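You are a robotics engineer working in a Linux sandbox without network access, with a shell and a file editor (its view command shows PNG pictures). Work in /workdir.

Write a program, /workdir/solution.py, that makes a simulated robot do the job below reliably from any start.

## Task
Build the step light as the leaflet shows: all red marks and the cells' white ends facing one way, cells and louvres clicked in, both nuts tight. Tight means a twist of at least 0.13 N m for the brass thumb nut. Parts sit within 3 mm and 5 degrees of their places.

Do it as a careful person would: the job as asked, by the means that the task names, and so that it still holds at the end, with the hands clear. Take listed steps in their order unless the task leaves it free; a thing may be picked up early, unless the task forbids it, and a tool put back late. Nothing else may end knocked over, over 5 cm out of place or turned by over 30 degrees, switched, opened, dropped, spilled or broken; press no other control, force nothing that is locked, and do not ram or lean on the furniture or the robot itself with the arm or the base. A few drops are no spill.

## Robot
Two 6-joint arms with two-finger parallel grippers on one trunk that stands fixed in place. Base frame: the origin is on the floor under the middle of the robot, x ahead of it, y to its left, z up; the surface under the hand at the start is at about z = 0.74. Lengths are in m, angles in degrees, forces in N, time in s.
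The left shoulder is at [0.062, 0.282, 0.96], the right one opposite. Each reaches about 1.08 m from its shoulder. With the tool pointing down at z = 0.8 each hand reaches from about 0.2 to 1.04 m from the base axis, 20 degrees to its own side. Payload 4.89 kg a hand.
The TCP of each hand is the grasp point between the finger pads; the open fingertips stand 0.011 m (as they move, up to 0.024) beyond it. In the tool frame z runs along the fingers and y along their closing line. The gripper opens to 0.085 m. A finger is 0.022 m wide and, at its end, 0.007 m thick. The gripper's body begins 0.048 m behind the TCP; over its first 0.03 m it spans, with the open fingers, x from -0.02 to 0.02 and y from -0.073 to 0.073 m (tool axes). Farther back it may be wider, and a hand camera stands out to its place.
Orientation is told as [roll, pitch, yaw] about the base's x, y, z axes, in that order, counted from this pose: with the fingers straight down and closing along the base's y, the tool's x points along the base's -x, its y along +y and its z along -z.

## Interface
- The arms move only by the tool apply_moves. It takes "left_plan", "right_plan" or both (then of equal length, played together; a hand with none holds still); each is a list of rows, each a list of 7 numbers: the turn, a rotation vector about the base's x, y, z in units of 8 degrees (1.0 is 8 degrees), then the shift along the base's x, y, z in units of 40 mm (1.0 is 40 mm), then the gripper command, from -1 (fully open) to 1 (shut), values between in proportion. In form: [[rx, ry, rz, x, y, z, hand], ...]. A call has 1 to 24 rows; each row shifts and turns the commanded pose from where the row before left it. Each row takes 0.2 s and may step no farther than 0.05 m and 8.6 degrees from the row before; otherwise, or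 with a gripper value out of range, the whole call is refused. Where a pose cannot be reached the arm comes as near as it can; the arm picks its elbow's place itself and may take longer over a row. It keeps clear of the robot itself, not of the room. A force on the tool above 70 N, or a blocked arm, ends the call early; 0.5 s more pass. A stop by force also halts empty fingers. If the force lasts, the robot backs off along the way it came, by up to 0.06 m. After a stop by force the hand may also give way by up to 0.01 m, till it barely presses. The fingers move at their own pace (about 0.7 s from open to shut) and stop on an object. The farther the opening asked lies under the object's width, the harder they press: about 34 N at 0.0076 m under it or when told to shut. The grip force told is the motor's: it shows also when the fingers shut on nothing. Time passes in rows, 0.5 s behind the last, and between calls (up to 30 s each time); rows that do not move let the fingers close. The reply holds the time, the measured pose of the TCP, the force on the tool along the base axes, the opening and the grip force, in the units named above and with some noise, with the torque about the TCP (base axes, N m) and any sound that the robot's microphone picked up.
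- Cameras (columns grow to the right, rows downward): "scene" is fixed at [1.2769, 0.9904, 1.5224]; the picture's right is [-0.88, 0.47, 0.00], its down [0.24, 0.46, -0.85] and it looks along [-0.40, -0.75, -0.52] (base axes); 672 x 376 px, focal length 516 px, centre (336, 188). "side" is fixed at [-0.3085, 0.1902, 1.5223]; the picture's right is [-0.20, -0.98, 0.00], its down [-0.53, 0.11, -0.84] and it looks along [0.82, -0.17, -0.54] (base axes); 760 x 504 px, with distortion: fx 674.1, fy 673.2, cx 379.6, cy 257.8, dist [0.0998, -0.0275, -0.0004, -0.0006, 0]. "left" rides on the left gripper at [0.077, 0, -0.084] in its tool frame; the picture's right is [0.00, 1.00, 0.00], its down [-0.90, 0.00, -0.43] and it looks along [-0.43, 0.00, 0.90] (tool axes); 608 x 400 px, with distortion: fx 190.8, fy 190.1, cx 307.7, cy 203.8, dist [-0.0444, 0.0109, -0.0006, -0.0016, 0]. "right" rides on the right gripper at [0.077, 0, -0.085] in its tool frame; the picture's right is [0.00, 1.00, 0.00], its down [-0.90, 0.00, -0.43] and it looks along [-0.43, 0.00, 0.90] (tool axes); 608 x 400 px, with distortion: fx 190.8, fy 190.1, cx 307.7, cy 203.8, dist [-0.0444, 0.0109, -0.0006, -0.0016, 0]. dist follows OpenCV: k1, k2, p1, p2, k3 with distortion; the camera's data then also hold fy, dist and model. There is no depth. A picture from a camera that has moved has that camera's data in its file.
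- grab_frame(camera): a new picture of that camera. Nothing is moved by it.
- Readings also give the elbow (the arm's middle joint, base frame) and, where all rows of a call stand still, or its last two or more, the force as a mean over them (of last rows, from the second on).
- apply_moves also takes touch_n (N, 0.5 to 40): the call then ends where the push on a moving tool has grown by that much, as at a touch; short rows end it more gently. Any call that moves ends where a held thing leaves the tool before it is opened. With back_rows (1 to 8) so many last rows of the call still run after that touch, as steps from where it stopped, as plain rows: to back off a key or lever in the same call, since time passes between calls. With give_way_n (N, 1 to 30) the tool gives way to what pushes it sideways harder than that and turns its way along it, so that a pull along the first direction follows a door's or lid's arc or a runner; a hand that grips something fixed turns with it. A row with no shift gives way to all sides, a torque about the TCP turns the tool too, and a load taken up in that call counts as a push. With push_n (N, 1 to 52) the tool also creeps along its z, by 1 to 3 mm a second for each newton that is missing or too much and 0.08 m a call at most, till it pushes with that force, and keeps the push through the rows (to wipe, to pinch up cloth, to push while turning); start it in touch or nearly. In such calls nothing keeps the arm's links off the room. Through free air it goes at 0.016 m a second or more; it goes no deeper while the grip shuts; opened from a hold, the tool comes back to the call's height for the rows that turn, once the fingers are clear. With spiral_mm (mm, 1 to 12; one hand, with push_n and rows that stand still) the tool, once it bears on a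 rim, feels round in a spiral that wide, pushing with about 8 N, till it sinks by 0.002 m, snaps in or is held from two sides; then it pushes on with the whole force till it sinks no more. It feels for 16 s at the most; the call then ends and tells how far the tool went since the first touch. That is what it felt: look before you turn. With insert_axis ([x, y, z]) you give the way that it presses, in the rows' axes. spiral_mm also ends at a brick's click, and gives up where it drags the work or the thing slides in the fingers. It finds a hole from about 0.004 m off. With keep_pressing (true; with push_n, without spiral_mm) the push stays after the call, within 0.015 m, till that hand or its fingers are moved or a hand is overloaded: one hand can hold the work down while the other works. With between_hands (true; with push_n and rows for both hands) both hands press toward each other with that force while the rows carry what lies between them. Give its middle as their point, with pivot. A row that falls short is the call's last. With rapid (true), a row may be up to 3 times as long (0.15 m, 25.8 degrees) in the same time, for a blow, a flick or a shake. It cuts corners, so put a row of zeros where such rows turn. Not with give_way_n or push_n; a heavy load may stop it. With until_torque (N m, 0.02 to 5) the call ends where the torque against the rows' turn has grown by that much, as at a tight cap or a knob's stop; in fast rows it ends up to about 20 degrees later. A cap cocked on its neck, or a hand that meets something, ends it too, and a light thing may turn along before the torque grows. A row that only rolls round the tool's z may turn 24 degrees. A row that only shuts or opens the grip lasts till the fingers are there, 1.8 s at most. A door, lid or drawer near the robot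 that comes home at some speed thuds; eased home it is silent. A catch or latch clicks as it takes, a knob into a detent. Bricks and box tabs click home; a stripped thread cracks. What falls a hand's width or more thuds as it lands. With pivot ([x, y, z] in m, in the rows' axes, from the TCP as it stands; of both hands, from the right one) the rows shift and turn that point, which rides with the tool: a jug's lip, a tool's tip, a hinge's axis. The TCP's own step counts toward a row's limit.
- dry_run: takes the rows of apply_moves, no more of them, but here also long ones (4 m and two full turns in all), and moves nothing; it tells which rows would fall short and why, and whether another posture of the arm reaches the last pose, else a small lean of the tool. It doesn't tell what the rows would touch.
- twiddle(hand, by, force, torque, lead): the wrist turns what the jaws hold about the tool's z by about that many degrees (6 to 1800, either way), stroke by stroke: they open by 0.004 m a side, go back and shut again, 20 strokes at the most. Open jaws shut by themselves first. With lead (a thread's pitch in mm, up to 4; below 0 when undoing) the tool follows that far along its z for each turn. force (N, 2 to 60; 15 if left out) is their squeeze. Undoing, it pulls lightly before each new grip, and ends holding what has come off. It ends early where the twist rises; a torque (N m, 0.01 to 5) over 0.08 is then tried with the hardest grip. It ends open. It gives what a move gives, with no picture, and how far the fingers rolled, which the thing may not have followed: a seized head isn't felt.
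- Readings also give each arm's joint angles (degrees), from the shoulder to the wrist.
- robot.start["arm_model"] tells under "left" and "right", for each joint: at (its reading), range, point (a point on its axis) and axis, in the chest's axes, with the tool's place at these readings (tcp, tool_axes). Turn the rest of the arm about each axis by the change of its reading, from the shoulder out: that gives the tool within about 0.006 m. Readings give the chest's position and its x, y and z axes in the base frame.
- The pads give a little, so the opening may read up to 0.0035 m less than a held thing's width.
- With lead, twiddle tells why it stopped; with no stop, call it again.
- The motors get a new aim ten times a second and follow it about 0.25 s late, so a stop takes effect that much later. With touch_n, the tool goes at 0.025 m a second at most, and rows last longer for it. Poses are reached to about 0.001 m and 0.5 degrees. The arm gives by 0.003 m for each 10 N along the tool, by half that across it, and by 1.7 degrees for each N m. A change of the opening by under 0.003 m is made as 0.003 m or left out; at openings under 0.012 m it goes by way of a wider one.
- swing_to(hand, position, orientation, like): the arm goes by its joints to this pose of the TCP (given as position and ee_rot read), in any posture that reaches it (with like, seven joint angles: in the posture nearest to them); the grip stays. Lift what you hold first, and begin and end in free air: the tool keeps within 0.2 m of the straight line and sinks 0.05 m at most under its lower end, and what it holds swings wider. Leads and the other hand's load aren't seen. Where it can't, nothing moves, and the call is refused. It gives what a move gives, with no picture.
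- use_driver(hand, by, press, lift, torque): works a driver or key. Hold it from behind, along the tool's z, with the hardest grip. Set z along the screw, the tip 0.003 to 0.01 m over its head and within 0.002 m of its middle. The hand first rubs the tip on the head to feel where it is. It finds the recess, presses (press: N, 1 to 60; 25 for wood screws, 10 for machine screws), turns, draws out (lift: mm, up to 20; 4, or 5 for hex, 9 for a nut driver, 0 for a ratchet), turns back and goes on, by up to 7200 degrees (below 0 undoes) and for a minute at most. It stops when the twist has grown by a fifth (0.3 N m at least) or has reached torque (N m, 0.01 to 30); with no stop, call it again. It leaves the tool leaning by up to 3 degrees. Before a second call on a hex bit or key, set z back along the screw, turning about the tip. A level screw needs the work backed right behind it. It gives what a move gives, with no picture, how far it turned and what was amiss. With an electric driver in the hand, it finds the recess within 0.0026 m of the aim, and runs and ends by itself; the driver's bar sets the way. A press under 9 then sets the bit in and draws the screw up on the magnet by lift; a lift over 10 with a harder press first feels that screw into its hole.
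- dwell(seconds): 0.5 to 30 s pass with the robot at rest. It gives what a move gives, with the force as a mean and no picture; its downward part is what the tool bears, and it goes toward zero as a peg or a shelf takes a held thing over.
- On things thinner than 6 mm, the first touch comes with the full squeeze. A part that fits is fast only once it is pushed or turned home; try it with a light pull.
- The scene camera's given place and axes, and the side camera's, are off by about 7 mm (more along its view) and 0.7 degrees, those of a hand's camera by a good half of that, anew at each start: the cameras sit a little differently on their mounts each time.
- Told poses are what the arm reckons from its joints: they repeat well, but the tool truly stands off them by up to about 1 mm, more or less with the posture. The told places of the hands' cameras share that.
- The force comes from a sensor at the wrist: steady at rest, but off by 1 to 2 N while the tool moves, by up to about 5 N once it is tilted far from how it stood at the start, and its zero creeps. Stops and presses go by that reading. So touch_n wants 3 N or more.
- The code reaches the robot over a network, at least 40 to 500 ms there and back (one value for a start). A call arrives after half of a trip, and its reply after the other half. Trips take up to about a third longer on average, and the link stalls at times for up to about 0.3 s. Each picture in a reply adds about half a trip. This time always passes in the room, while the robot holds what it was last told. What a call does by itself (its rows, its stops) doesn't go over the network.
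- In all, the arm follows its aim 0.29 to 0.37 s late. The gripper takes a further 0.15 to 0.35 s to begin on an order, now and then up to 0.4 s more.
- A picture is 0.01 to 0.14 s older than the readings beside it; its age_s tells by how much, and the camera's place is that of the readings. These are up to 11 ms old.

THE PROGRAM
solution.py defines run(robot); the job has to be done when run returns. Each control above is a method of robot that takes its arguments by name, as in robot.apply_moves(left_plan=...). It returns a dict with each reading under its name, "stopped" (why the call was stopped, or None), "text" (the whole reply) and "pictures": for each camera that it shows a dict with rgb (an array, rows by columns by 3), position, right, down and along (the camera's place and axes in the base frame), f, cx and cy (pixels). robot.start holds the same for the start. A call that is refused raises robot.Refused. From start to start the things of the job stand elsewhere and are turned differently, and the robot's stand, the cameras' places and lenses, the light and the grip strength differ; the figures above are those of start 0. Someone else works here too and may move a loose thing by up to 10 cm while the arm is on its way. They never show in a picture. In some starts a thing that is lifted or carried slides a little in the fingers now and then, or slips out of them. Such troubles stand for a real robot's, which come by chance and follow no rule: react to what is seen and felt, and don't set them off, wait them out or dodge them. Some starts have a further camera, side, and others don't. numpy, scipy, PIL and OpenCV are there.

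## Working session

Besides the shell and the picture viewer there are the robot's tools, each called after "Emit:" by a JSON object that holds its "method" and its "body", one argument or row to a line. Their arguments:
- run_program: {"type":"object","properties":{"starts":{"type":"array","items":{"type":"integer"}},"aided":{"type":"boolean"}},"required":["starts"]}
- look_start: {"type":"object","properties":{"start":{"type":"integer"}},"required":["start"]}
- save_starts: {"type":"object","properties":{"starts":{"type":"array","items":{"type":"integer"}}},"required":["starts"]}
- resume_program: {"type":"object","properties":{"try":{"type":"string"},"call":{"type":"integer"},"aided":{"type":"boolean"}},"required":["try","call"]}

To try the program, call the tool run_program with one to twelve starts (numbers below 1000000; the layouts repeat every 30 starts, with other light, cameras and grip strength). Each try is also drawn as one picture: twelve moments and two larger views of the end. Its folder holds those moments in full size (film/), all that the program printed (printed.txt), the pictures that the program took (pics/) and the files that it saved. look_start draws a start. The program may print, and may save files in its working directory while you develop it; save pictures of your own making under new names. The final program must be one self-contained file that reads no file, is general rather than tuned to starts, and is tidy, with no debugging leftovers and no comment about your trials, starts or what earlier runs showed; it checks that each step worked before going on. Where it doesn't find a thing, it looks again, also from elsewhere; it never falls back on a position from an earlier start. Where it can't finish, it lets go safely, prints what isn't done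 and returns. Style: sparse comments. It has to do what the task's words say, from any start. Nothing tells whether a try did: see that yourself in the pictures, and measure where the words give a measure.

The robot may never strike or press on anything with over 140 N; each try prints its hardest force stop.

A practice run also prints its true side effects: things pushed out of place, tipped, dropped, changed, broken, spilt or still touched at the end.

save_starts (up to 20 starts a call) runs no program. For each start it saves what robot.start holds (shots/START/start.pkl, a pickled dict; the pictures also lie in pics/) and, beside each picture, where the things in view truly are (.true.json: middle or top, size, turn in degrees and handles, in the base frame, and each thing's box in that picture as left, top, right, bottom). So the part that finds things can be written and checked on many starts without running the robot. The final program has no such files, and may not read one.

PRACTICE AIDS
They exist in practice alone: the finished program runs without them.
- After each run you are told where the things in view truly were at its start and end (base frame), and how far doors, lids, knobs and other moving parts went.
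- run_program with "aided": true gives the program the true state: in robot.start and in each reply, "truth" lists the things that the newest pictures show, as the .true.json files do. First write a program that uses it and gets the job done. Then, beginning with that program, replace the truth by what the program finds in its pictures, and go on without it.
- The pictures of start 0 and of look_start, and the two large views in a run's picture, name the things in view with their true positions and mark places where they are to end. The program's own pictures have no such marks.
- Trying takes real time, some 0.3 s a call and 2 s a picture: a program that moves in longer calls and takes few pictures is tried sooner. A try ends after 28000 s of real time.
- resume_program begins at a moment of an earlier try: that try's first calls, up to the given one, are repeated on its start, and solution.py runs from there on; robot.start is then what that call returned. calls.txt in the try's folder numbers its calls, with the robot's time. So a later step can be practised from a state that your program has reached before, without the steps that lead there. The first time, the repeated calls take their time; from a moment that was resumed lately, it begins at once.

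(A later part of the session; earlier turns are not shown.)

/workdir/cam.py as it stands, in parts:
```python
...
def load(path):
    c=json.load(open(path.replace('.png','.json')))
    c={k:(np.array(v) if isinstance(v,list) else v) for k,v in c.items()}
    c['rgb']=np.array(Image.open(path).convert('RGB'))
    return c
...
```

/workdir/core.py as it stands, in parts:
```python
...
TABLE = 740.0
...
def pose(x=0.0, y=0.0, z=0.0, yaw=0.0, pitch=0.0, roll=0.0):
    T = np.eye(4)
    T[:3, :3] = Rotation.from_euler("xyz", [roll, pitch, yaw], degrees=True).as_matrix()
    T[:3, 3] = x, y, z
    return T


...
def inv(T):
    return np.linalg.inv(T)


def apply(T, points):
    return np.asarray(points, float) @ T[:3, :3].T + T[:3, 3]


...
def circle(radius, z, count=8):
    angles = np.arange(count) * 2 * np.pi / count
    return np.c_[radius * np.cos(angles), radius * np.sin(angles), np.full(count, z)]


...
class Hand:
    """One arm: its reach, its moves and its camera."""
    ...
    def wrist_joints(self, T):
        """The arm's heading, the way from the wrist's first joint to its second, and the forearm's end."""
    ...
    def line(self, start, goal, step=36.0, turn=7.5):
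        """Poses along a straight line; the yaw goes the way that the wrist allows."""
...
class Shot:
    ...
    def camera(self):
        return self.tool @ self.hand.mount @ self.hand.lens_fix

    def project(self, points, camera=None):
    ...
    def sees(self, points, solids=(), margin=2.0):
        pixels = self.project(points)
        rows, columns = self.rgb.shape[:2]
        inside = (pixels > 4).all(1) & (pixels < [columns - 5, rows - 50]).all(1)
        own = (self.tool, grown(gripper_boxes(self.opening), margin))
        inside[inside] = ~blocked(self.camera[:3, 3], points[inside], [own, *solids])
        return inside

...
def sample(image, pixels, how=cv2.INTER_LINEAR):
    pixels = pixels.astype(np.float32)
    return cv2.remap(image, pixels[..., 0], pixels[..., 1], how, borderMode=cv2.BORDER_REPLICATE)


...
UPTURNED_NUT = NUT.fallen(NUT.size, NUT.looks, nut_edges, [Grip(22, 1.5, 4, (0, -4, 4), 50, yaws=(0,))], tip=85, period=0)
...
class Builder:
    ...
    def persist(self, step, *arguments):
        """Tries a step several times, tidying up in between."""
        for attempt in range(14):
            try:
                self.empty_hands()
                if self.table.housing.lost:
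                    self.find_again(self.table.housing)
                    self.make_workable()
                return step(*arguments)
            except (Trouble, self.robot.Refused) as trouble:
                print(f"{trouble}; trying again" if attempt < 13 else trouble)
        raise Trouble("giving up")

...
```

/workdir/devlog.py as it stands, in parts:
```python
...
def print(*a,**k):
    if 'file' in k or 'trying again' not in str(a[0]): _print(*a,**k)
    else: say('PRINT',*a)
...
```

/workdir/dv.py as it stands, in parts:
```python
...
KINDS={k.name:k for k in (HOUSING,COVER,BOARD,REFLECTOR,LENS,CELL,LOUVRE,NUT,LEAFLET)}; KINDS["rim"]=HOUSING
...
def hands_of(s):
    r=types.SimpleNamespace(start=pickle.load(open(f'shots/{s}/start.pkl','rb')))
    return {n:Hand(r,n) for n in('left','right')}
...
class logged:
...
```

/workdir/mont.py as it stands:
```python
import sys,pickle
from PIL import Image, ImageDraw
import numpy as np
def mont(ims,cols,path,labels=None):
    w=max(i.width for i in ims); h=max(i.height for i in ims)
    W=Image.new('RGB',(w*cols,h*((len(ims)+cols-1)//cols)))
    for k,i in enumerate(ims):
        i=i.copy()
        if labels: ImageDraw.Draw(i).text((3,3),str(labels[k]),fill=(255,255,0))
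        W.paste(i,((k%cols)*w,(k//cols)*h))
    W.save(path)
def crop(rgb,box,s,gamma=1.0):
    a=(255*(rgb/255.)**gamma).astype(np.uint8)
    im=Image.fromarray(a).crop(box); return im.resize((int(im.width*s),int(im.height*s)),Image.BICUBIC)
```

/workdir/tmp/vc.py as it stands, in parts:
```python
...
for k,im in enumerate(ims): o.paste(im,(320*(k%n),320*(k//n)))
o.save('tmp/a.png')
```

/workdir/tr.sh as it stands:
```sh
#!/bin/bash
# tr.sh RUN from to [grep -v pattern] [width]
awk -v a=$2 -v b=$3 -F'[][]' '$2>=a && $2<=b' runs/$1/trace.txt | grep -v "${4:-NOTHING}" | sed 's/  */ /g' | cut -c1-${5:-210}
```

```bash
cd /workdir; for s in 148 3 10 12 24 17; do echo == $s; grep -E "TIP|TURNED|tighten ->|lower ->|PRINT|RELAY|found " runs/030_start$s/trace.txt | sed 's/  */ /g; s/trying again//' | cut -c1-150 | tail -n +2 | head -60; done
```

```text
== 148
[69] lower -> True [-0.17 0.15 0.43 0.09 -0.02 0. ]
[81] TIP right 
[91] found nut*1[ 822.52 -285.08 740. -74.72 0. 0. ]
[100] TIP right 
[110] found nut[ 823.75 -288.13 740. -68.47 -0. -0. ]
[110] RELAY nut[ 823.75 -288.13 740. -68.47 -0. -0. ] 
[134] TURNED nut
[155] lower -> True [-0.1 0.3 -0.4 -0. 0. -0.31]
[168] tighten -> False
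[168] PRINT the nut does not tighten and may be upside down; 
[168] RELAY nut*9[792.92 315.6 788. -92.69 0. -0. ] 
[191] TIP left 
[200] found nut[810.1 391.77 740. 78.75 -0. -0. ]
[218] lower -> True [-0.17 -0.15 5.78 -0.2 -0.21 0.03]
[226] tighten -> True
[243] lower -> True [0.19 0.21 5.6 0. 0.2 0.01]
[251] tighten -> True
== 3
[69] TIP right 
[78] found nut[ 605.93 -123.18 740. 6.47 -0. -0. ]
[85] PRINT the nut is no longer under the hand; 
[90] found nut[ 629.28 -184.15 740. 23.47 -0. -0. ]
[99] TURNED nut
[123] lower -> True [ 0.47 0.49 -0.4 0.2 0.3 -0.16]
[136] tighten -> False
[136] PRINT the nut does not tighten and may be upside down; 
[136] RELAY nut*9[611.86 219.64 788. -42.74 0. -0. ] 
[159] TIP left 
[169] found nut*1[548.05 174.52 740. 105.14 -0. -0. ]
[169] RELAY nut*1[548.05 174.52 740. 105.14 -0. -0. ] 
[191] TIP left 
[201] found nut[549.87 176.31 740. 117.21 -0. -0. ]
[220] lower -> True [ 0.17 -0.38 5.5 -0. -0.2 -0.22]
[228] tighten -> True
[247] lower -> True [ 0.1 0.32 5.8 -0.1 -0.2 -0.15]
[255] tighten -> True
== 10
[66] RELAY nut*9[ 840.67 -147.49 740. 0. 0. 0. ] 
[87] TIP right 
[97] found nut*1[ 800.25 -151.26 740. -104.45 0. -0. ]
[106] TIP right 
[116] found nut[ 799.47 -154.3 740. -109.31 -0. -0. ]
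[116] RELAY nut[ 799.47 -154.3 740. -109.31 -0. -0. ] 
[140] TURNED nut
[164] lower -> True [-0.11 0.32 -0.3 0.1 0.3 0.09]
[177] tighten -> False
[177] PRINT the nut does not tighten and may be upside down; 
[177] RELAY nut*9[ 846.66 305.77 787.99 -147.29 -0. 0. ] 
[200] TIP left 
[210] found nut[892.93 366.08 743.66 109.57 -0. -0. ]
[230] lower -> True [ 0.47 -0.08 5.6 0.1 0.3 -0.16]
[238] tighten -> True
[254] lower -> True [-0.06 -0.38 5.59 0. -0.1 -0.13]
[262] tighten -> True
== 12
[61] RELAY nut*9[ 743.15 -205.36 740. 0. 0. 0. ] 
[81] TIP right 
[91] found nut*1[ 698.06 -227.54 740. -45.88 -0. -0. ]
[100] TIP right 
[110] found nut[ 700.12 -228.67 740. -38.91 -0. -0. ]
[119] TURNED nut
[141] lower -> True [ 0.49 0. -0.31 -0.3 0.2 0.01]
[160] tighten -> False
[160] PRINT the nut does not tighten and may be upside down; 
[160] RELAY nut*9[ 752.64 -143.93 788.01 133.09 -0. -0. ] 
[183] TIP right 
[193] found nut*1[ 825.06 -151.54 740. -106.92 0. -0. ]
[202] TIP right 
[212] found nut[ 825.31 -154.16 740. -100.8 -0. -0. ]
[231] lower -> True [-0.01 0.31 5.79 -0. -0.2 0.01]
[242] tighten -> True
[262] lower -> True [-0.51 -0.27 5.69 -0.1 -0.1 -0.18]
[273] tighten -> True
== 24
[61] RELAY nut*9[ 876.14 -100.08 740. 0. 0. 0. ] 
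[81] TIP right 
[91] found nut*1[ 849.73 -126.4 740. -73.84 -0. -0. ]
[100] TIP right 
[110] found nut[ 850.86 -128.66 740. -72.26 -0. -0. ]
[119] TURNED nut
[143] lower -> True [ 0.06 0.25 -0.2 0. -0.1 -0.19]
[156] tighten -> False
[156] PRINT the nut does not tighten and may be upside down; 
[156] RELAY nut*9[454.73 58.51 788. 38.49 0. 0. ] 
[178] TIP right 
[189] found nut*1[401.47 24.25 740. -51.51 0. 0. ]
[198] TIP left 
[208] found nut[402.32 23.57 740. -46.39 -0. -0. ]
[228] lower -> True [0.68 0.73 5.6 0.1 0.4 0.25]
[239] tighten -> True
[258] lower -> True [ 0.18 0.13 5.61 -0.1 -0.1 -0.12]
[269] tighten -> True
== 17
[70] TIP right 
[71] PRINT the right hand was stopped: stopped in row 19 (right hand): the arm was blocked (forearm on something outside); the commanded pose is now t
[85] TIP right 
[86] PRINT the right hand was stopped: stopped in row 19 (right hand): the arm was blocked (forearm on something outside); the commanded pose is now t
[100] TIP right 
[101] PRINT the right hand was stopped: stopped in row 19 (right hand): the arm was blocked (forearm on something outside); the commanded pose is now 
[115] TIP right 
[116] PRINT the right hand was stopped: stopped in row 19 (right hand): the arm was blocked (forearm on something outside); the commanded pose is now 
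[130] TIP right 
[131] PRINT the right hand was stopped: stopped in row 19 (right hand): the arm was blocked (forearm on something outside); the commanded pose is now 
[145] TIP right 
[146] PRINT the right hand was stopped: stopped in row 19 (right hand): the arm was blocked (forearm on something outside); the commanded pose is now 
[160] TIP right 
[161] PRINT the right hand was stopped: stopped in row 19 (right hand): the arm was blocked (forearm on something outside); the commanded pose is now 
[175] TIP right 
[176] PRINT the right hand was stopped: stopped in row 19 (right hand): the arm was blocked (forearm on something outside); the commanded pose is now 
[190] TIP right 
[191] PRINT the right hand was stopped: stopped in row 19 (right hand): the arm was blocked (forearm on something outside); the commanded pose is now 
[205] TIP right 
[206] PRINT the right hand was stopped: stopped in row 19 (right hand): the arm was blocked (forearm on something outside); the commanded pose is now 
[220] TIP right 
[221] PRINT the right hand was stopped: stopped in row 19 (right hand): the arm was blocked (forearm on something outside); the commanded pose is now 
[235] TIP right 
[236] PRINT the right hand was stopped: stopped in row 19 (right hand): the arm was blocked (forearm on something outside); the commanded pose is now 
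[250] TIP right 
[251] PRINT the right hand was stopped: stopped in row 19 (right hand): the arm was blocked (forearm on something outside); the commanded pose is now 
[265] TIP right 
[280] TIP right 
[281] PRINT the right hand was stopped: stopped in row 19 (right hand): the arm was blocked (forearm on something outside); the commanded pose is now 
[295] TIP right 
[296] PRINT the right hand was stopped: stopped in row 19 (right hand): the arm was blocked (forearm on something outside); the commanded pose is now 
[310] TIP right 
[311] PRINT the right hand was stopped: stopped in row 19 (right hand): the arm was blocked (forearm on something outside); the commanded pose is now 
[325] TIP right 
[326] PRINT the right hand was stopped: stopped in row 19 (right hand): the arm was blocked (forearm on something outside); the commanded pose is now 
[340] TIP right 
[341] PRINT the right hand was stopped: stopped in row 19 (right hand): the arm was blocked (forearm on something outside); the commanded pose is now 
[355] TIP right 
[356] PRINT the right hand was stopped: stopped in row 19 (right hand): the arm was blocked (forearm on something outside); the commanded pose is now 
[370] TIP right 
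[371] PRINT the right hand was stopped: stopped in row 19 (right hand): the arm was blocked (forearm on something outside); the commanded pose is now 
[385] TIP right 
[386] PRINT the right hand was stopped: stopped in row 19 (right hand): the arm was blocked (forearm on something outside); the commanded pose is now 
[400] TIP right 
[410] found nut*1[ 684.11 -321.43 740. -28.63 -0. -0. ]
[419] TIP right 
[429] found nut[ 687.11 -323.59 740. -31.7 -0. -0. ]
[449] lower -> True [ 0.01 -0.49 -0.19 0.1 0.2 0. ]
[462] tighten -> False
[462] PRINT the nut does not tighten and may be upside down; 
[462] RELAY nut*9[640.47 229.33 787.99 -86.3 -0. -0. ] 
[486] TIP left 
[495] found nut[661.78 320.52 740. 57.85 -0. -0. ]
[515] lower -> True [ 0.3 0.03 5.59 -0.1 0.4 -0.03]
[523] tighten -> True
[539] lower -> True [ 0.05 -0.3 5.69 -0. 0.2 -0.14]
[547] tighten -> True
```

```bash
cd /workdir && ./tr.sh 030_start17 60 90 'NOTHING' 330 | grep -v "fit \|askew" | head -60; grep -l "on something outside" runs/*/trace.txt; ls runs/030_start17/film
```

```text
[60] apply r 2 t=128.6 [648.2 128.6 791.6] [0.0, -0.2, 94.0] F [-0.28, -0.43, 0.16] M [0.08, -0.07, 0.01] w 67.7 0.1 
[61] apply r 5 t=130.4 [648.2 128.8 829.1] [0.0, -0.2, 94.0] F [-0.17, -0.12, -0.15] M [-0.01, -0.05, -0.01] w 67.7 0.1 
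[62] apply r 3 t=131.9 [647.4 127.8 827.9] [-0.1, 0.3, 94.0] F [-0.18, -0.42, 0.07] M [0.06, -0.03, 0.0] w 67.7 0.1 
[63] frame right # 22
[63] seated True
[63] doubt 0.09
[63] play [-0.55 0.6 0.2 ]
[63] PICK nut*9[ 676.19 -318.2 740. 0. 0. 0. ] right cost 12.1 hold [ -6.11 0. 26.99 0. 0. -10. ] 
[64] apply r 21 t=138.3 [ 676.2 -317.7 841.4] [0.0, -0.1, -30.2] F [-0.22, -0.09, -0.02] M [0.01, 0.01, 0.0] w 37.6 0.1 
[65] frame right # 23
[66] apply r 5 t=140.7 [ 669.5 -315.3 837.4] [0.2, -10.2, -30.2] F [0.18, -0.41, 0.33] M [0.08, 0.03, 0.01] w 37.6 0.1 
[67] apply r 12 {'touch_n': 6} t=144.0 [ 671.1 -315.5 784.8] [-0.1, -9.8, -29.6] F [0.3, -0.9, 0.2] M [0.14, 0.04, 0.02] w 37.6 0.1 
[68] frame right # 24
[69] apply r 7 {'touch_n': 6} t=146.8 [ 670.3 -314.5 767.4] [0.2, -10.1, -30.2] F [0.1, -0.6, 0.4] M [0.1, 0.03, 0.02] w 37.6 0.1 
[70] apply r 2 t=148.5 [ 670.2 -314.6 767.5] [0.1, -10.1, -30.2] F [-0.03, -0.5, 0.33] M [0.09, -0.03, 0.03] w 21.6 26.8 
[70] TIP right 
[70] SET_DOWN right [ 670.47 -315.37 750.96 -29.99 42.49 73.62] 
[71] apply r 19 t=153.0 [ 693. -327.2 833.5] [-1.1, 74.0, -31.2] F [0.88, -0.09, 1.22] M [0.04, 0.21, -0.01] w 21.6 27.4 the right forearm leant on something, up to 32 N | stopped in row 19 (right hand): the arm was blocked (forearm on something outside); the commanded pose is now the measured one
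[71] TROUBLE in set_down the right hand was stopped: stopped in row 19 (right hand): the arm was blocked (forearm on something outside); the commanded pose is now the measured one
[71] TROUBLE in tip the right hand was stopped: stopped in row 19 (right hand): the arm was blocked (forearm on something outside); the commanded pose is now the measured one
[71] PRINT the right hand was stopped: stopped in row 19 (right hand): the arm was blocked (forearm on something outside); the commanded pose is now the measured one; trying again
[72] apply r 2 t=154.3 [ 693. -327.3 833.5] [-1.1, 73.9, -31.1] F [0.87, -0.41, -2.06] M [0.03, 0.21, -0.01] w 21.6 27.4 
[72] PUT_BACK right 
[72] SET_DOWN right [ 675.65 -318.36 740. -29.99 -0. 0. ] 
[73] apply r 16 t=158.4 [ 670.1 -316.1 839.9] [0.1, -10.2, -30.0] F [-0.13, -0.41, -0.14] M [0.08, -0.04, 0.01] w 21.6 26.4 
[74] apply r 14 {'touch_n': 5} t=162.1 [ 670.2 -314.1 775.3] [0.1, -10.2, -30.0] F [-0.2, -0.5, 0.2] M [0.11, -0.02, 0.03] w 21.6 27.2 
[75] apply r 7 {'touch_n': 5} t=164.5 [ 670.5 -314.2 767.4] [0.1, -10.2, -30.0] F [-0.1, -0.1, 0.7] M [0.04, -0.04, 0.02] w 21.6 27.2 stopped in row 7 (right hand): 
[76] apply r 2 t=165.8 [ 670.5 -314.2 767.4] [0.1, -10.2, -30.0] F [-0.39, -0.09, 0.26] M [0.06, -0.04, 0.02] w 21.6 27.3 
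[77] apply r 2 t=167.4 [ 670.5 -314.2 767.4] [0.1, -10.2, -30.0] F [-0.32, -0.17, 0.18] M [0.03, -0.03, 0.02] w 31.7 0.0 
[78] apply r 7 t=169.7 [ 670.3 -314.2 837. ] [0.1, -10.2, -30.0] F [-0.22, -0.68, -0.11] M [0.13, -0.03, 0.01] w 31.7 0.0 
[78] PICK nut*9[ 676.28 -317.48 740. -29.98 0. 0. ] right cost 12.1 hold [ -6.11 0. 26.99 0. 0. -10. ] 
[79] apply r 5 t=172.3 [ 676.2 -317.4 840.9] [0.0, -0.1, -30.0] F [-0.4, 0.26, -0.13] M [0.02, -0.02, -0.01] w 37.6 0.1 
[80] frame right # 25
[81] apply r 5 t=174.7 [ 670.7 -314.9 836.5] [-0.2, -9.8, -29.9] F [0.0, -0.47, 0.17] M [0.11, 0.01, 0.02] w 37.6 0.1 
[82] apply r 12 {'touch_n': 6} t=178.0 [ 671.1 -314.9 785.6] [0.0, -10.2, -29.9] F [-0.2, -0.2, 0.8] M [0.06, -0.01, 0.03] w 37.6 0.0 
[83] frame right # 26
[84] apply r 7 {'touch_n': 6} t=180.9 [ 670.8 -314.1 766.9] [0.0, -10.2, -29.9] F [-0.2, -0.1, 0.3] M [0.04, -0.02, 0.02] w 37.6 0.0 
[85] apply r 2 t=183.4 [ 670.9 -314.1 767. ] [-0.3, -9.8, -29.9] F [-0.14, -0.28, 0.22] M [0.06, -0.01, 0.02] w 21.2 33.1 
[85] TIP right 
[85] SET_DOWN right [ 671.09 -314.48 750.96 -29.98 42.47 73.63] 
[86] apply r 19 t=188.6 [ 685.7 -318. 833.8] [-0.5, 74.0, -30.4] F [0.82, -0.25, 0.83] M [0.05, 0.23, -0.03] w 21.2 33.6 the right forearm leant on something, up to 31 N | stopped in row 19 (right hand): the arm was blocked (forearm on something outside); the commanded pose is now the measured one
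[86] TROUBLE in set_down the right hand was stopped: stopped in row 19 (right hand): the arm was blocked (forearm on something outside); the commanded pose is now the measured one
[86] TROUBLE in tip the right hand was stopped: stopped in row 19 (right hand): the arm was blocked (forearm on something outside); the commanded pose is now the measured one
[86] PRINT the right hand was stopped: stopped in row 19 (right hand): the arm was blocked (forearm on something outside); the commanded pose is now the measured one; trying again
[87] apply r 2 t=189.9 [ 685.9 -318.1 833.5] [-0.5, 74.0, -30.5] F [1.01, -0.6, -2.34] M [0.05, 0.24, -0.01] w 21.2 33.2 
[87] PUT_BACK right 
[87] SET_DOWN right [ 676.27 -317.47 740. -29.98 -0. 0. ] 
[88] apply r 16 t=194.0 [ 670.5 -314.3 839.5] [-0.1, -9.7, -30.1] F [-0.06, -0.31, 0.0] M [0.06, -0.01, 0.02] w 21.2 33.5 
[89] apply r 14 {'touch_n': 5} t=197.7 [ 670.8 -314.5 773.6] [0.2, -10.0, -30.2] F [-0.2, -0.3, -0.1] M [0.07, -0.02, 0.01] w 21.2 33.7 
[90] apply r 7 {'touch_n': 5} t=199.8 [ 670.8 -314.7 767. ] [0.1, -10.0, -30.2] F [0.0, 0.2, 0.8] M [0.02, -0.01, 0.02] w 21.2 33.5 stopped in row 7 (right hand): 
runs/030_start17/trace.txt
00_0s.png
01_52s.png
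02_97s.png
03_167s.png
04_272s.png
05_376s.png
06_577s.png
07_756s.png
08_934s.png
09_1268s.png
10_1490s.png
11_1817s.png
```

View /workdir/runs/030_start17/film.png

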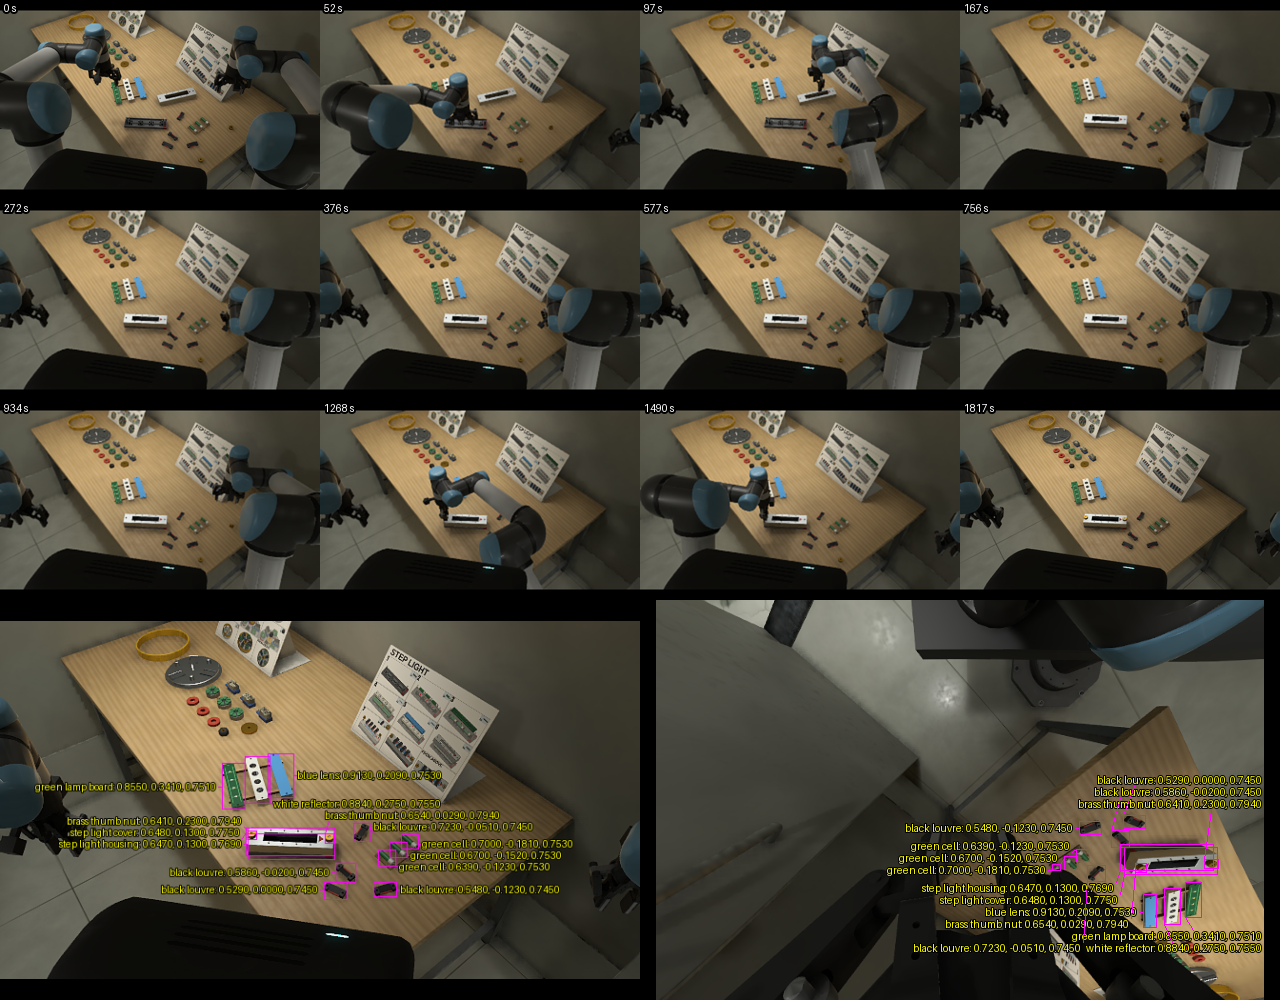

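```bash
cd /workdir && sed -n 1,70p dv.py | cut -c1-200 | grep -n "def " ; cat > tmp/plan.py <<'E'
import sys; sys.path.insert(0,'.')
import dv,core,pickle,types
from core import *
dv.KINDS['nut*9']=UPTURNED_NUT
tiles=[]
for run in sys.argv[1:]:
    shots=dv.logged(run)[:6]; s=int(run.split('start')[1])%30
    X,Y=np.meshgrid(np.arange(1400,0,-3.),np.arange(900,-1000,-3.),indexing='ij'); P=np.c_[X.ravel(),Y.ravel(),np.full(X.size,TABLE)]
    img=np.zeros((X.size,3)); best=np.full(X.size,1e9)
    for sh in shots:
        ok=sh.sees(P)&(apply(inv(sh.camera),P)[:,2]>50); d=np.linalg.norm(P-sh.camera[:3,3],axis=1); use=ok&(d<best); best[use]=d[use]
        img[use]=sample(sh.rgb,sh.project(P).reshape(*X.shape,2)).reshape(-1,3)[use]
    img=np.ascontiguousarray(img.reshape(*X.shape,3).clip(0,255).astype(np.uint8))
    px=lambda p:(int((900-p[1])/3),int((1400-p[0])/3))
    h=Hand(types.SimpleNamespace(start=pickle.load(open(f'shots/{s}/start.pkl','rb'))),'right')
    if run=='030_start17':
        T=pose(693,-327.2,833.5,-31.2,74,-1.1); heading,out,end=h.wrist_joints(T); w=T[:3,3]+242*T[:3,2]
        pts=[T[:3,3],w,w-100*out,h.shoulder+end,h.shoulder]; print(np.round(pts))
        for a,b in zip(pts,pts[1:]): cv2.line(img,px(a),px(b),(255,0,0),2)
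    for y in(-470,470): cv2.circle(img,px((340,y)),4,(0,255,0),-1)
    cv2.putText(img,run,(5,15),0,.5,(255,255,0))
    tiles.append(img)
while len(tiles)%3: tiles.append(0*tiles[0])
cv2.imwrite('tmp/a.png',np.vstack([np.hstack(tiles[k:k+3]) for k in range(0,len(tiles),3)])[...,::-1])
E
python3 tmp/plan.py 030_start17 030_start148 030_start3 030_start10 030_start12 030_start24
```

```text
7:def truth(s):
14:def shot(l,hands):
18:def survey_shots(s):
22:def overlay(S,items,bx=None,sc=3,gamma=0.7,pad=25):
34:def hands_of(s):
37:def close_ups():
42:def brief(T): return np.round(np.r_[T[:3,3],yaw_of(T),lean_and_yaw(T)[0][:2]],2)
45:    def __init__(s,run):
47:    def __len__(s): return len(s.L)
48:    def __getitem__(s,i):
57:def resid(kind,T,shots,key,solids=(),width=2.0):
[[ 693. -327.  834.]
 [ 894. -444.  900.]
 [ 866. -438.  996.]
 [ 841. -570.  996.]
 [  60. -420.  960.]]
```

View /workdir/tmp/a.png

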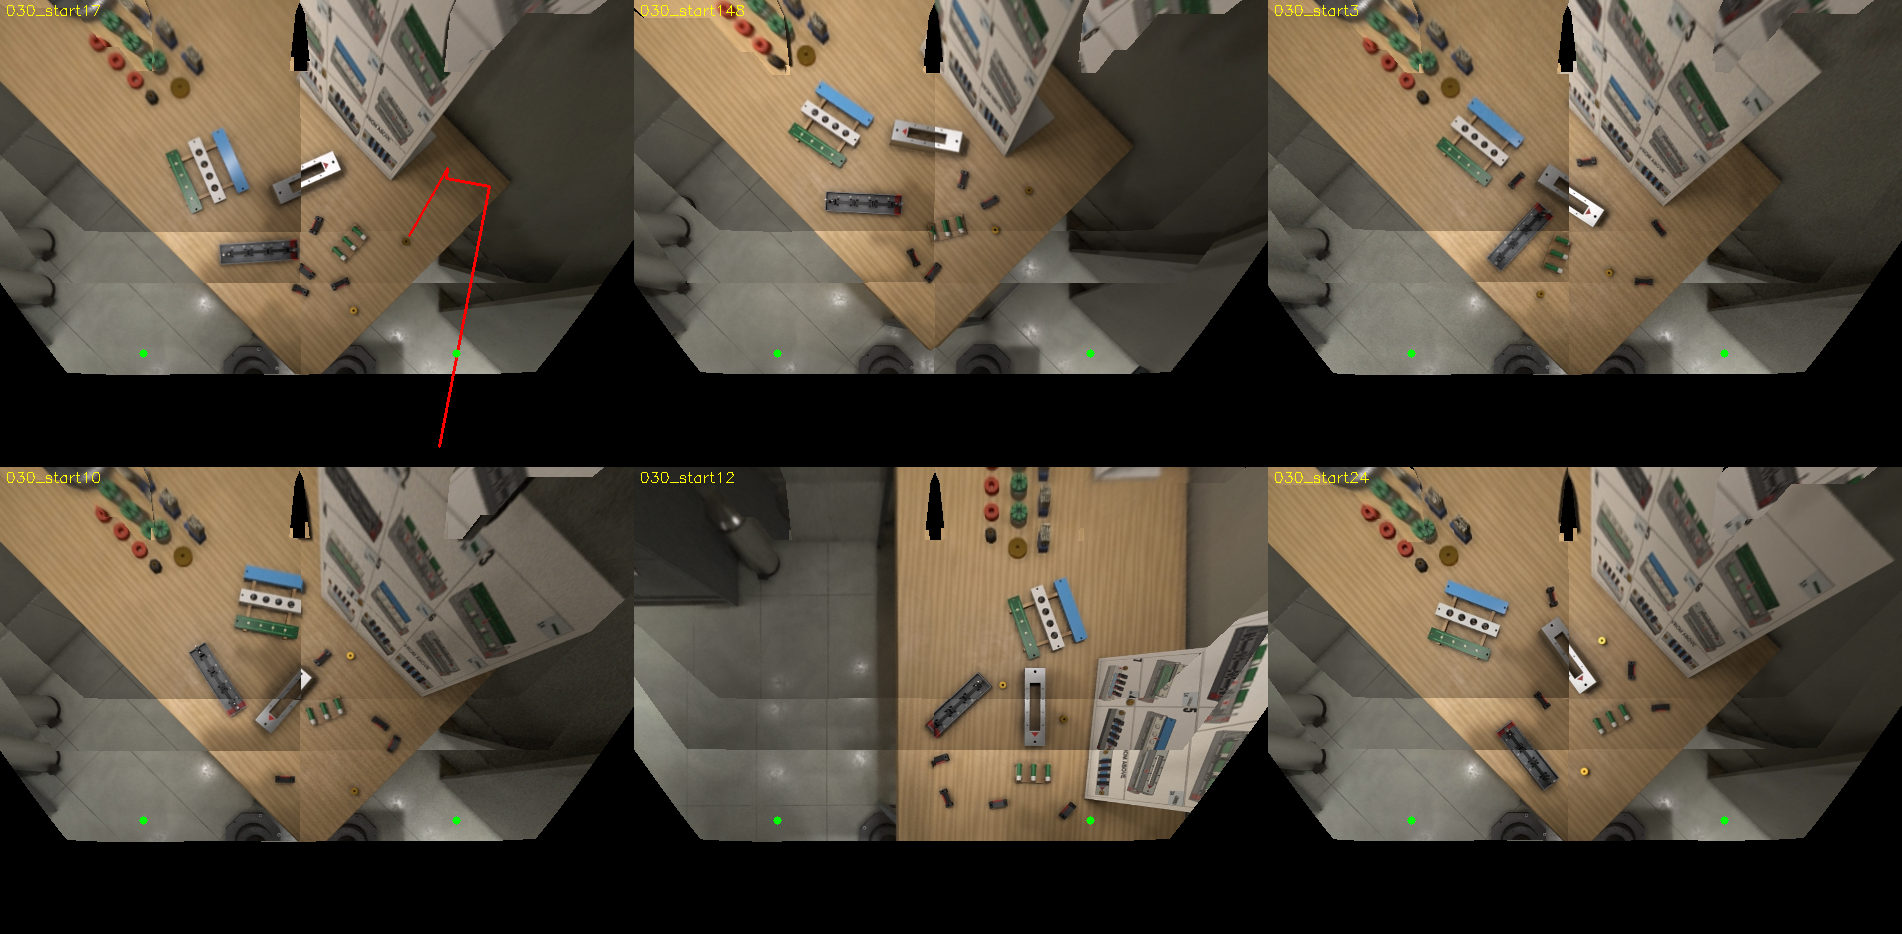

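```bash
cd /workdir && grep -c "leant" runs/*/trace.txt | grep -v ":0"; cat runs/02[2-7]*/trace.txt runs/030*/trace.txt | grep -o "w [0-9.]* [0-9.-]* .*" | sed 's/^w [0-9.]* [0-9.-]* *//; s/[0-9.-]\+/N/g' | cut -c1-150 | sort | uniq -c | sort -rn | head -30
```

```text
runs/019_start10/trace.txt:1
runs/019_start3/trace.txt:2
runs/020_start17/trace.txt:2
runs/030_start12/trace.txt:1
runs/030_start17/trace.txt:34
runs/030_start24/trace.txt:2
  13569 
    441 stopped in row N (left hand): 
    324 fingers rolled: N | strokes: N
    307 hardest press of base, trunk or arm so far: N N
    250 stopped in row N (right hand): 
    239 heard: snap
     98 fingers rolled: N | strokes: N | stopped: the twist at the wrist rose to the torque asked for
     32 heard: snap | stopped in row N (right hand): 
     26 heard: snap | stopped in row N (left hand): 
     22 hardest press of base, trunk or arm so far: N N | stopped in row N (right hand): 
     20 the right forearm leant on something, up to N N | hardest press of base, trunk or arm so far: N N | stopped in row N (right hand): the arm was blocked
     19 the left tool went since the first touch: [N, N, N]
     14 the right tool went since the first touch: [N, N, N]
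     12 the right forearm leant on something, up to N N | hardest press of base, trunk or arm so far: N N
     12 hardest press of base, trunk or arm so far: N N | fingers rolled: N | strokes: N
      8 stopped in row N (right hand): the held thing left the tool; the commanded pose is now the measured one
      8 stopped in row N (left hand): the held thing left the tool; the commanded pose is now the measured one
      6 the right tool went since the first touch: [N, N, N] | stopped in row N (right hand): it sank and bears again, or is held from two sides; the commande
      4 the left tool went since the first touch: [N, N, N] | heard: snap | stopped in row N (left hand): it sank and bears again, or is held from two sides; 
      4 hardest press of base, trunk or arm so far: N N | stopped in row N (left hand): 
      3 the left tool went since the first touch: [N, N, N] | stopped in row N (left hand): it sank and bears again, or is held from two sides; the commanded 
      2 the right forearm leant on something, up to N N | stopped in row N (right hand): the arm was blocked (forearm on something outside); the commanded pos
      2 the right forearm leant on something, up to N N
      2 hardest press of base, trunk or arm so far: N N | fingers rolled: N | strokes: N | stopped: the twist at the wrist rose to the torque asked for
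      1 the right tool went since the first touch: [N, N, N] | heard: snap | stopped in row N (right hand): it sank and bears again, or is held from two sides
      1 the right forearm leant on something, up to N N | stopped in row N (right hand): 
      1 heard: pop
```

```bash
cd /workdir && for r in 019_start10 019_start3 020_start17 030_start12 030_start24; do echo == $r; grep -B3 "leant" runs/$r/trace.txt | grep -E "leant|[A-Z]{3}" | sed 's/  */ /g' | cut -c1-260; done; grep -B4 "heard: pop" runs/0[23]*/trace.txt | sed 's/  */ /g' | cut -c1-250; grep -l "hardest press" runs/*/trace.txt
```

```text
== 019_start10
[468] apply r 7 {'touch_n': 5} t=1183.7 [847.6 9.5 763.4] [0.1, 50.1, -71.2] F [-0.6, 1.8, 5.3] M [-0.5, -0.18, 0.09] w 35.9 33.7 the right forearm leant on something, up to 7 N | stopped in row 6 (right hand): 
== 019_start3
[376] apply r 16 {'touch_n': 5} t=962.0 [956.3 11.8 767.1] [-0.1, 50.1, -130.1] F [-1.0, -0.1, -1.7] M [0.15, -0.23, -0.01] w 36.1 26.3 the right forearm leant on something, up to 7 N
[377] apply r 7 {'touch_n': 5} t=964.3 [956.2 11.9 762.6] [0.0, 50.2, -130.0] F [-1.4, 0.9, -0.2] M [0.17, -0.25, -0.06] w 36.1 27.5 the right forearm leant on something, up to 6 N | stopped in row 7 (right hand): 
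== 020_start17
[49] SET_DOWN right [534.2 -1.25 749.85 157.98 -29.99 -74.17]
[52] apply r 7 {'touch_n': 5} t=119.2 [513.7 7.7 761.4] [-0.2, 65.0, 157.8] F [0.6, -2.5, 0.5] M [0.23, 0.1, 0.23] w 54.0 28.1 the right forearm leant on something, up to 44 N | hardest press of base, trunk or arm so far: 44 N
[53] apply r 2 t=120.4 [513.8 7.8 761.9] [-0.3, 65.0, 157.8] F [0.4, -2.3, 0.6] M [0.23, 0.11, 0.22] w 54.0 28.1 the right forearm leant on something, up to 49 N | hardest press of base, trunk or arm so far: 48 N
== 030_start12
[183] SET_DOWN right [ 827.08 -144.93 750.96 -107.1 81.24 -24.99] 
[186] apply r 7 {'touch_n': 5} t=662.7 [ 819.2 -170.8 763.3] [-0.2, 54.7, -107.5] F [-0.2, 2.0, -0.4] M [0.03, -0.12, -0.1] w 21.3 41.6 the right forearm leant on something, up to 5 N | stopped in row 7 (right hand): 
== 030_start24
[81] TIP right 
[81] SET_DOWN right [ 847.85 -119.81 750.96 -74.79 82.02 22.29] 
[83] apply r 14 {'touch_n': 5} t=167.0 [ 854.3 -145. 775.2] [0.1, 44.8, -74.8] F [1.9, -0.3, -2.4] M [0.21, 0.23, 0.12] w 21.1 36.4 the right forearm leant on something, up to 5 N
[84] apply r 7 {'touch_n': 5} t=169.1 [ 854.4 -144.8 765.7] [0.2, 45.5, -74.8] F [1.9, -0.6, 1.3] M [0.31, 0.31, 0.13] w 21.1 36.5 the right forearm leant on something, up to 4 N
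runs/027_start132/trace.txt-[282] apply r 2 t=500.2 [646. -31.4 812.8] [0.1, -0.1, 134.1] F [0.35, 0.15, -1.68] M [0.08, 0.09, 0.0] w 54.0 33.2 
runs/027_start132/trace.txt-[283] apply r 4 {'touch_n': 20} t=501.8 [646.6 -31.1 809.4] [0.0, 0.1, 134.1] F [-2.1, -0.6, 8.3] M [0.02, 0.04, -0.02] w 54.0 33.2 
runs/027_start132/trace.txt-[284] apply r 2 t=502.9 [647.2 -30.8 809.7] [0.2, 0.0, 133.9] F [-0.9, 0.0, -0.9] M [0.01, 0.04, -0.13] w 54.0 33.3 
runs/027_start132/trace.txt-[284] lower -> True [-0.11 -1.05 -0.48 0.2 0. -0.12]
runs/027_start132/trace.txt:[285] apply r 2 t=504.4 [647.1 -30.7 810.9] [-0.3, 0.1, 134.4] F [-0.05, -0.21, 0.13] M [0.02, -0.01, 0.0] w 64.3 0.1 heard: pop
runs/020_start17/trace.txt
runs/030_start17/trace.txt
```

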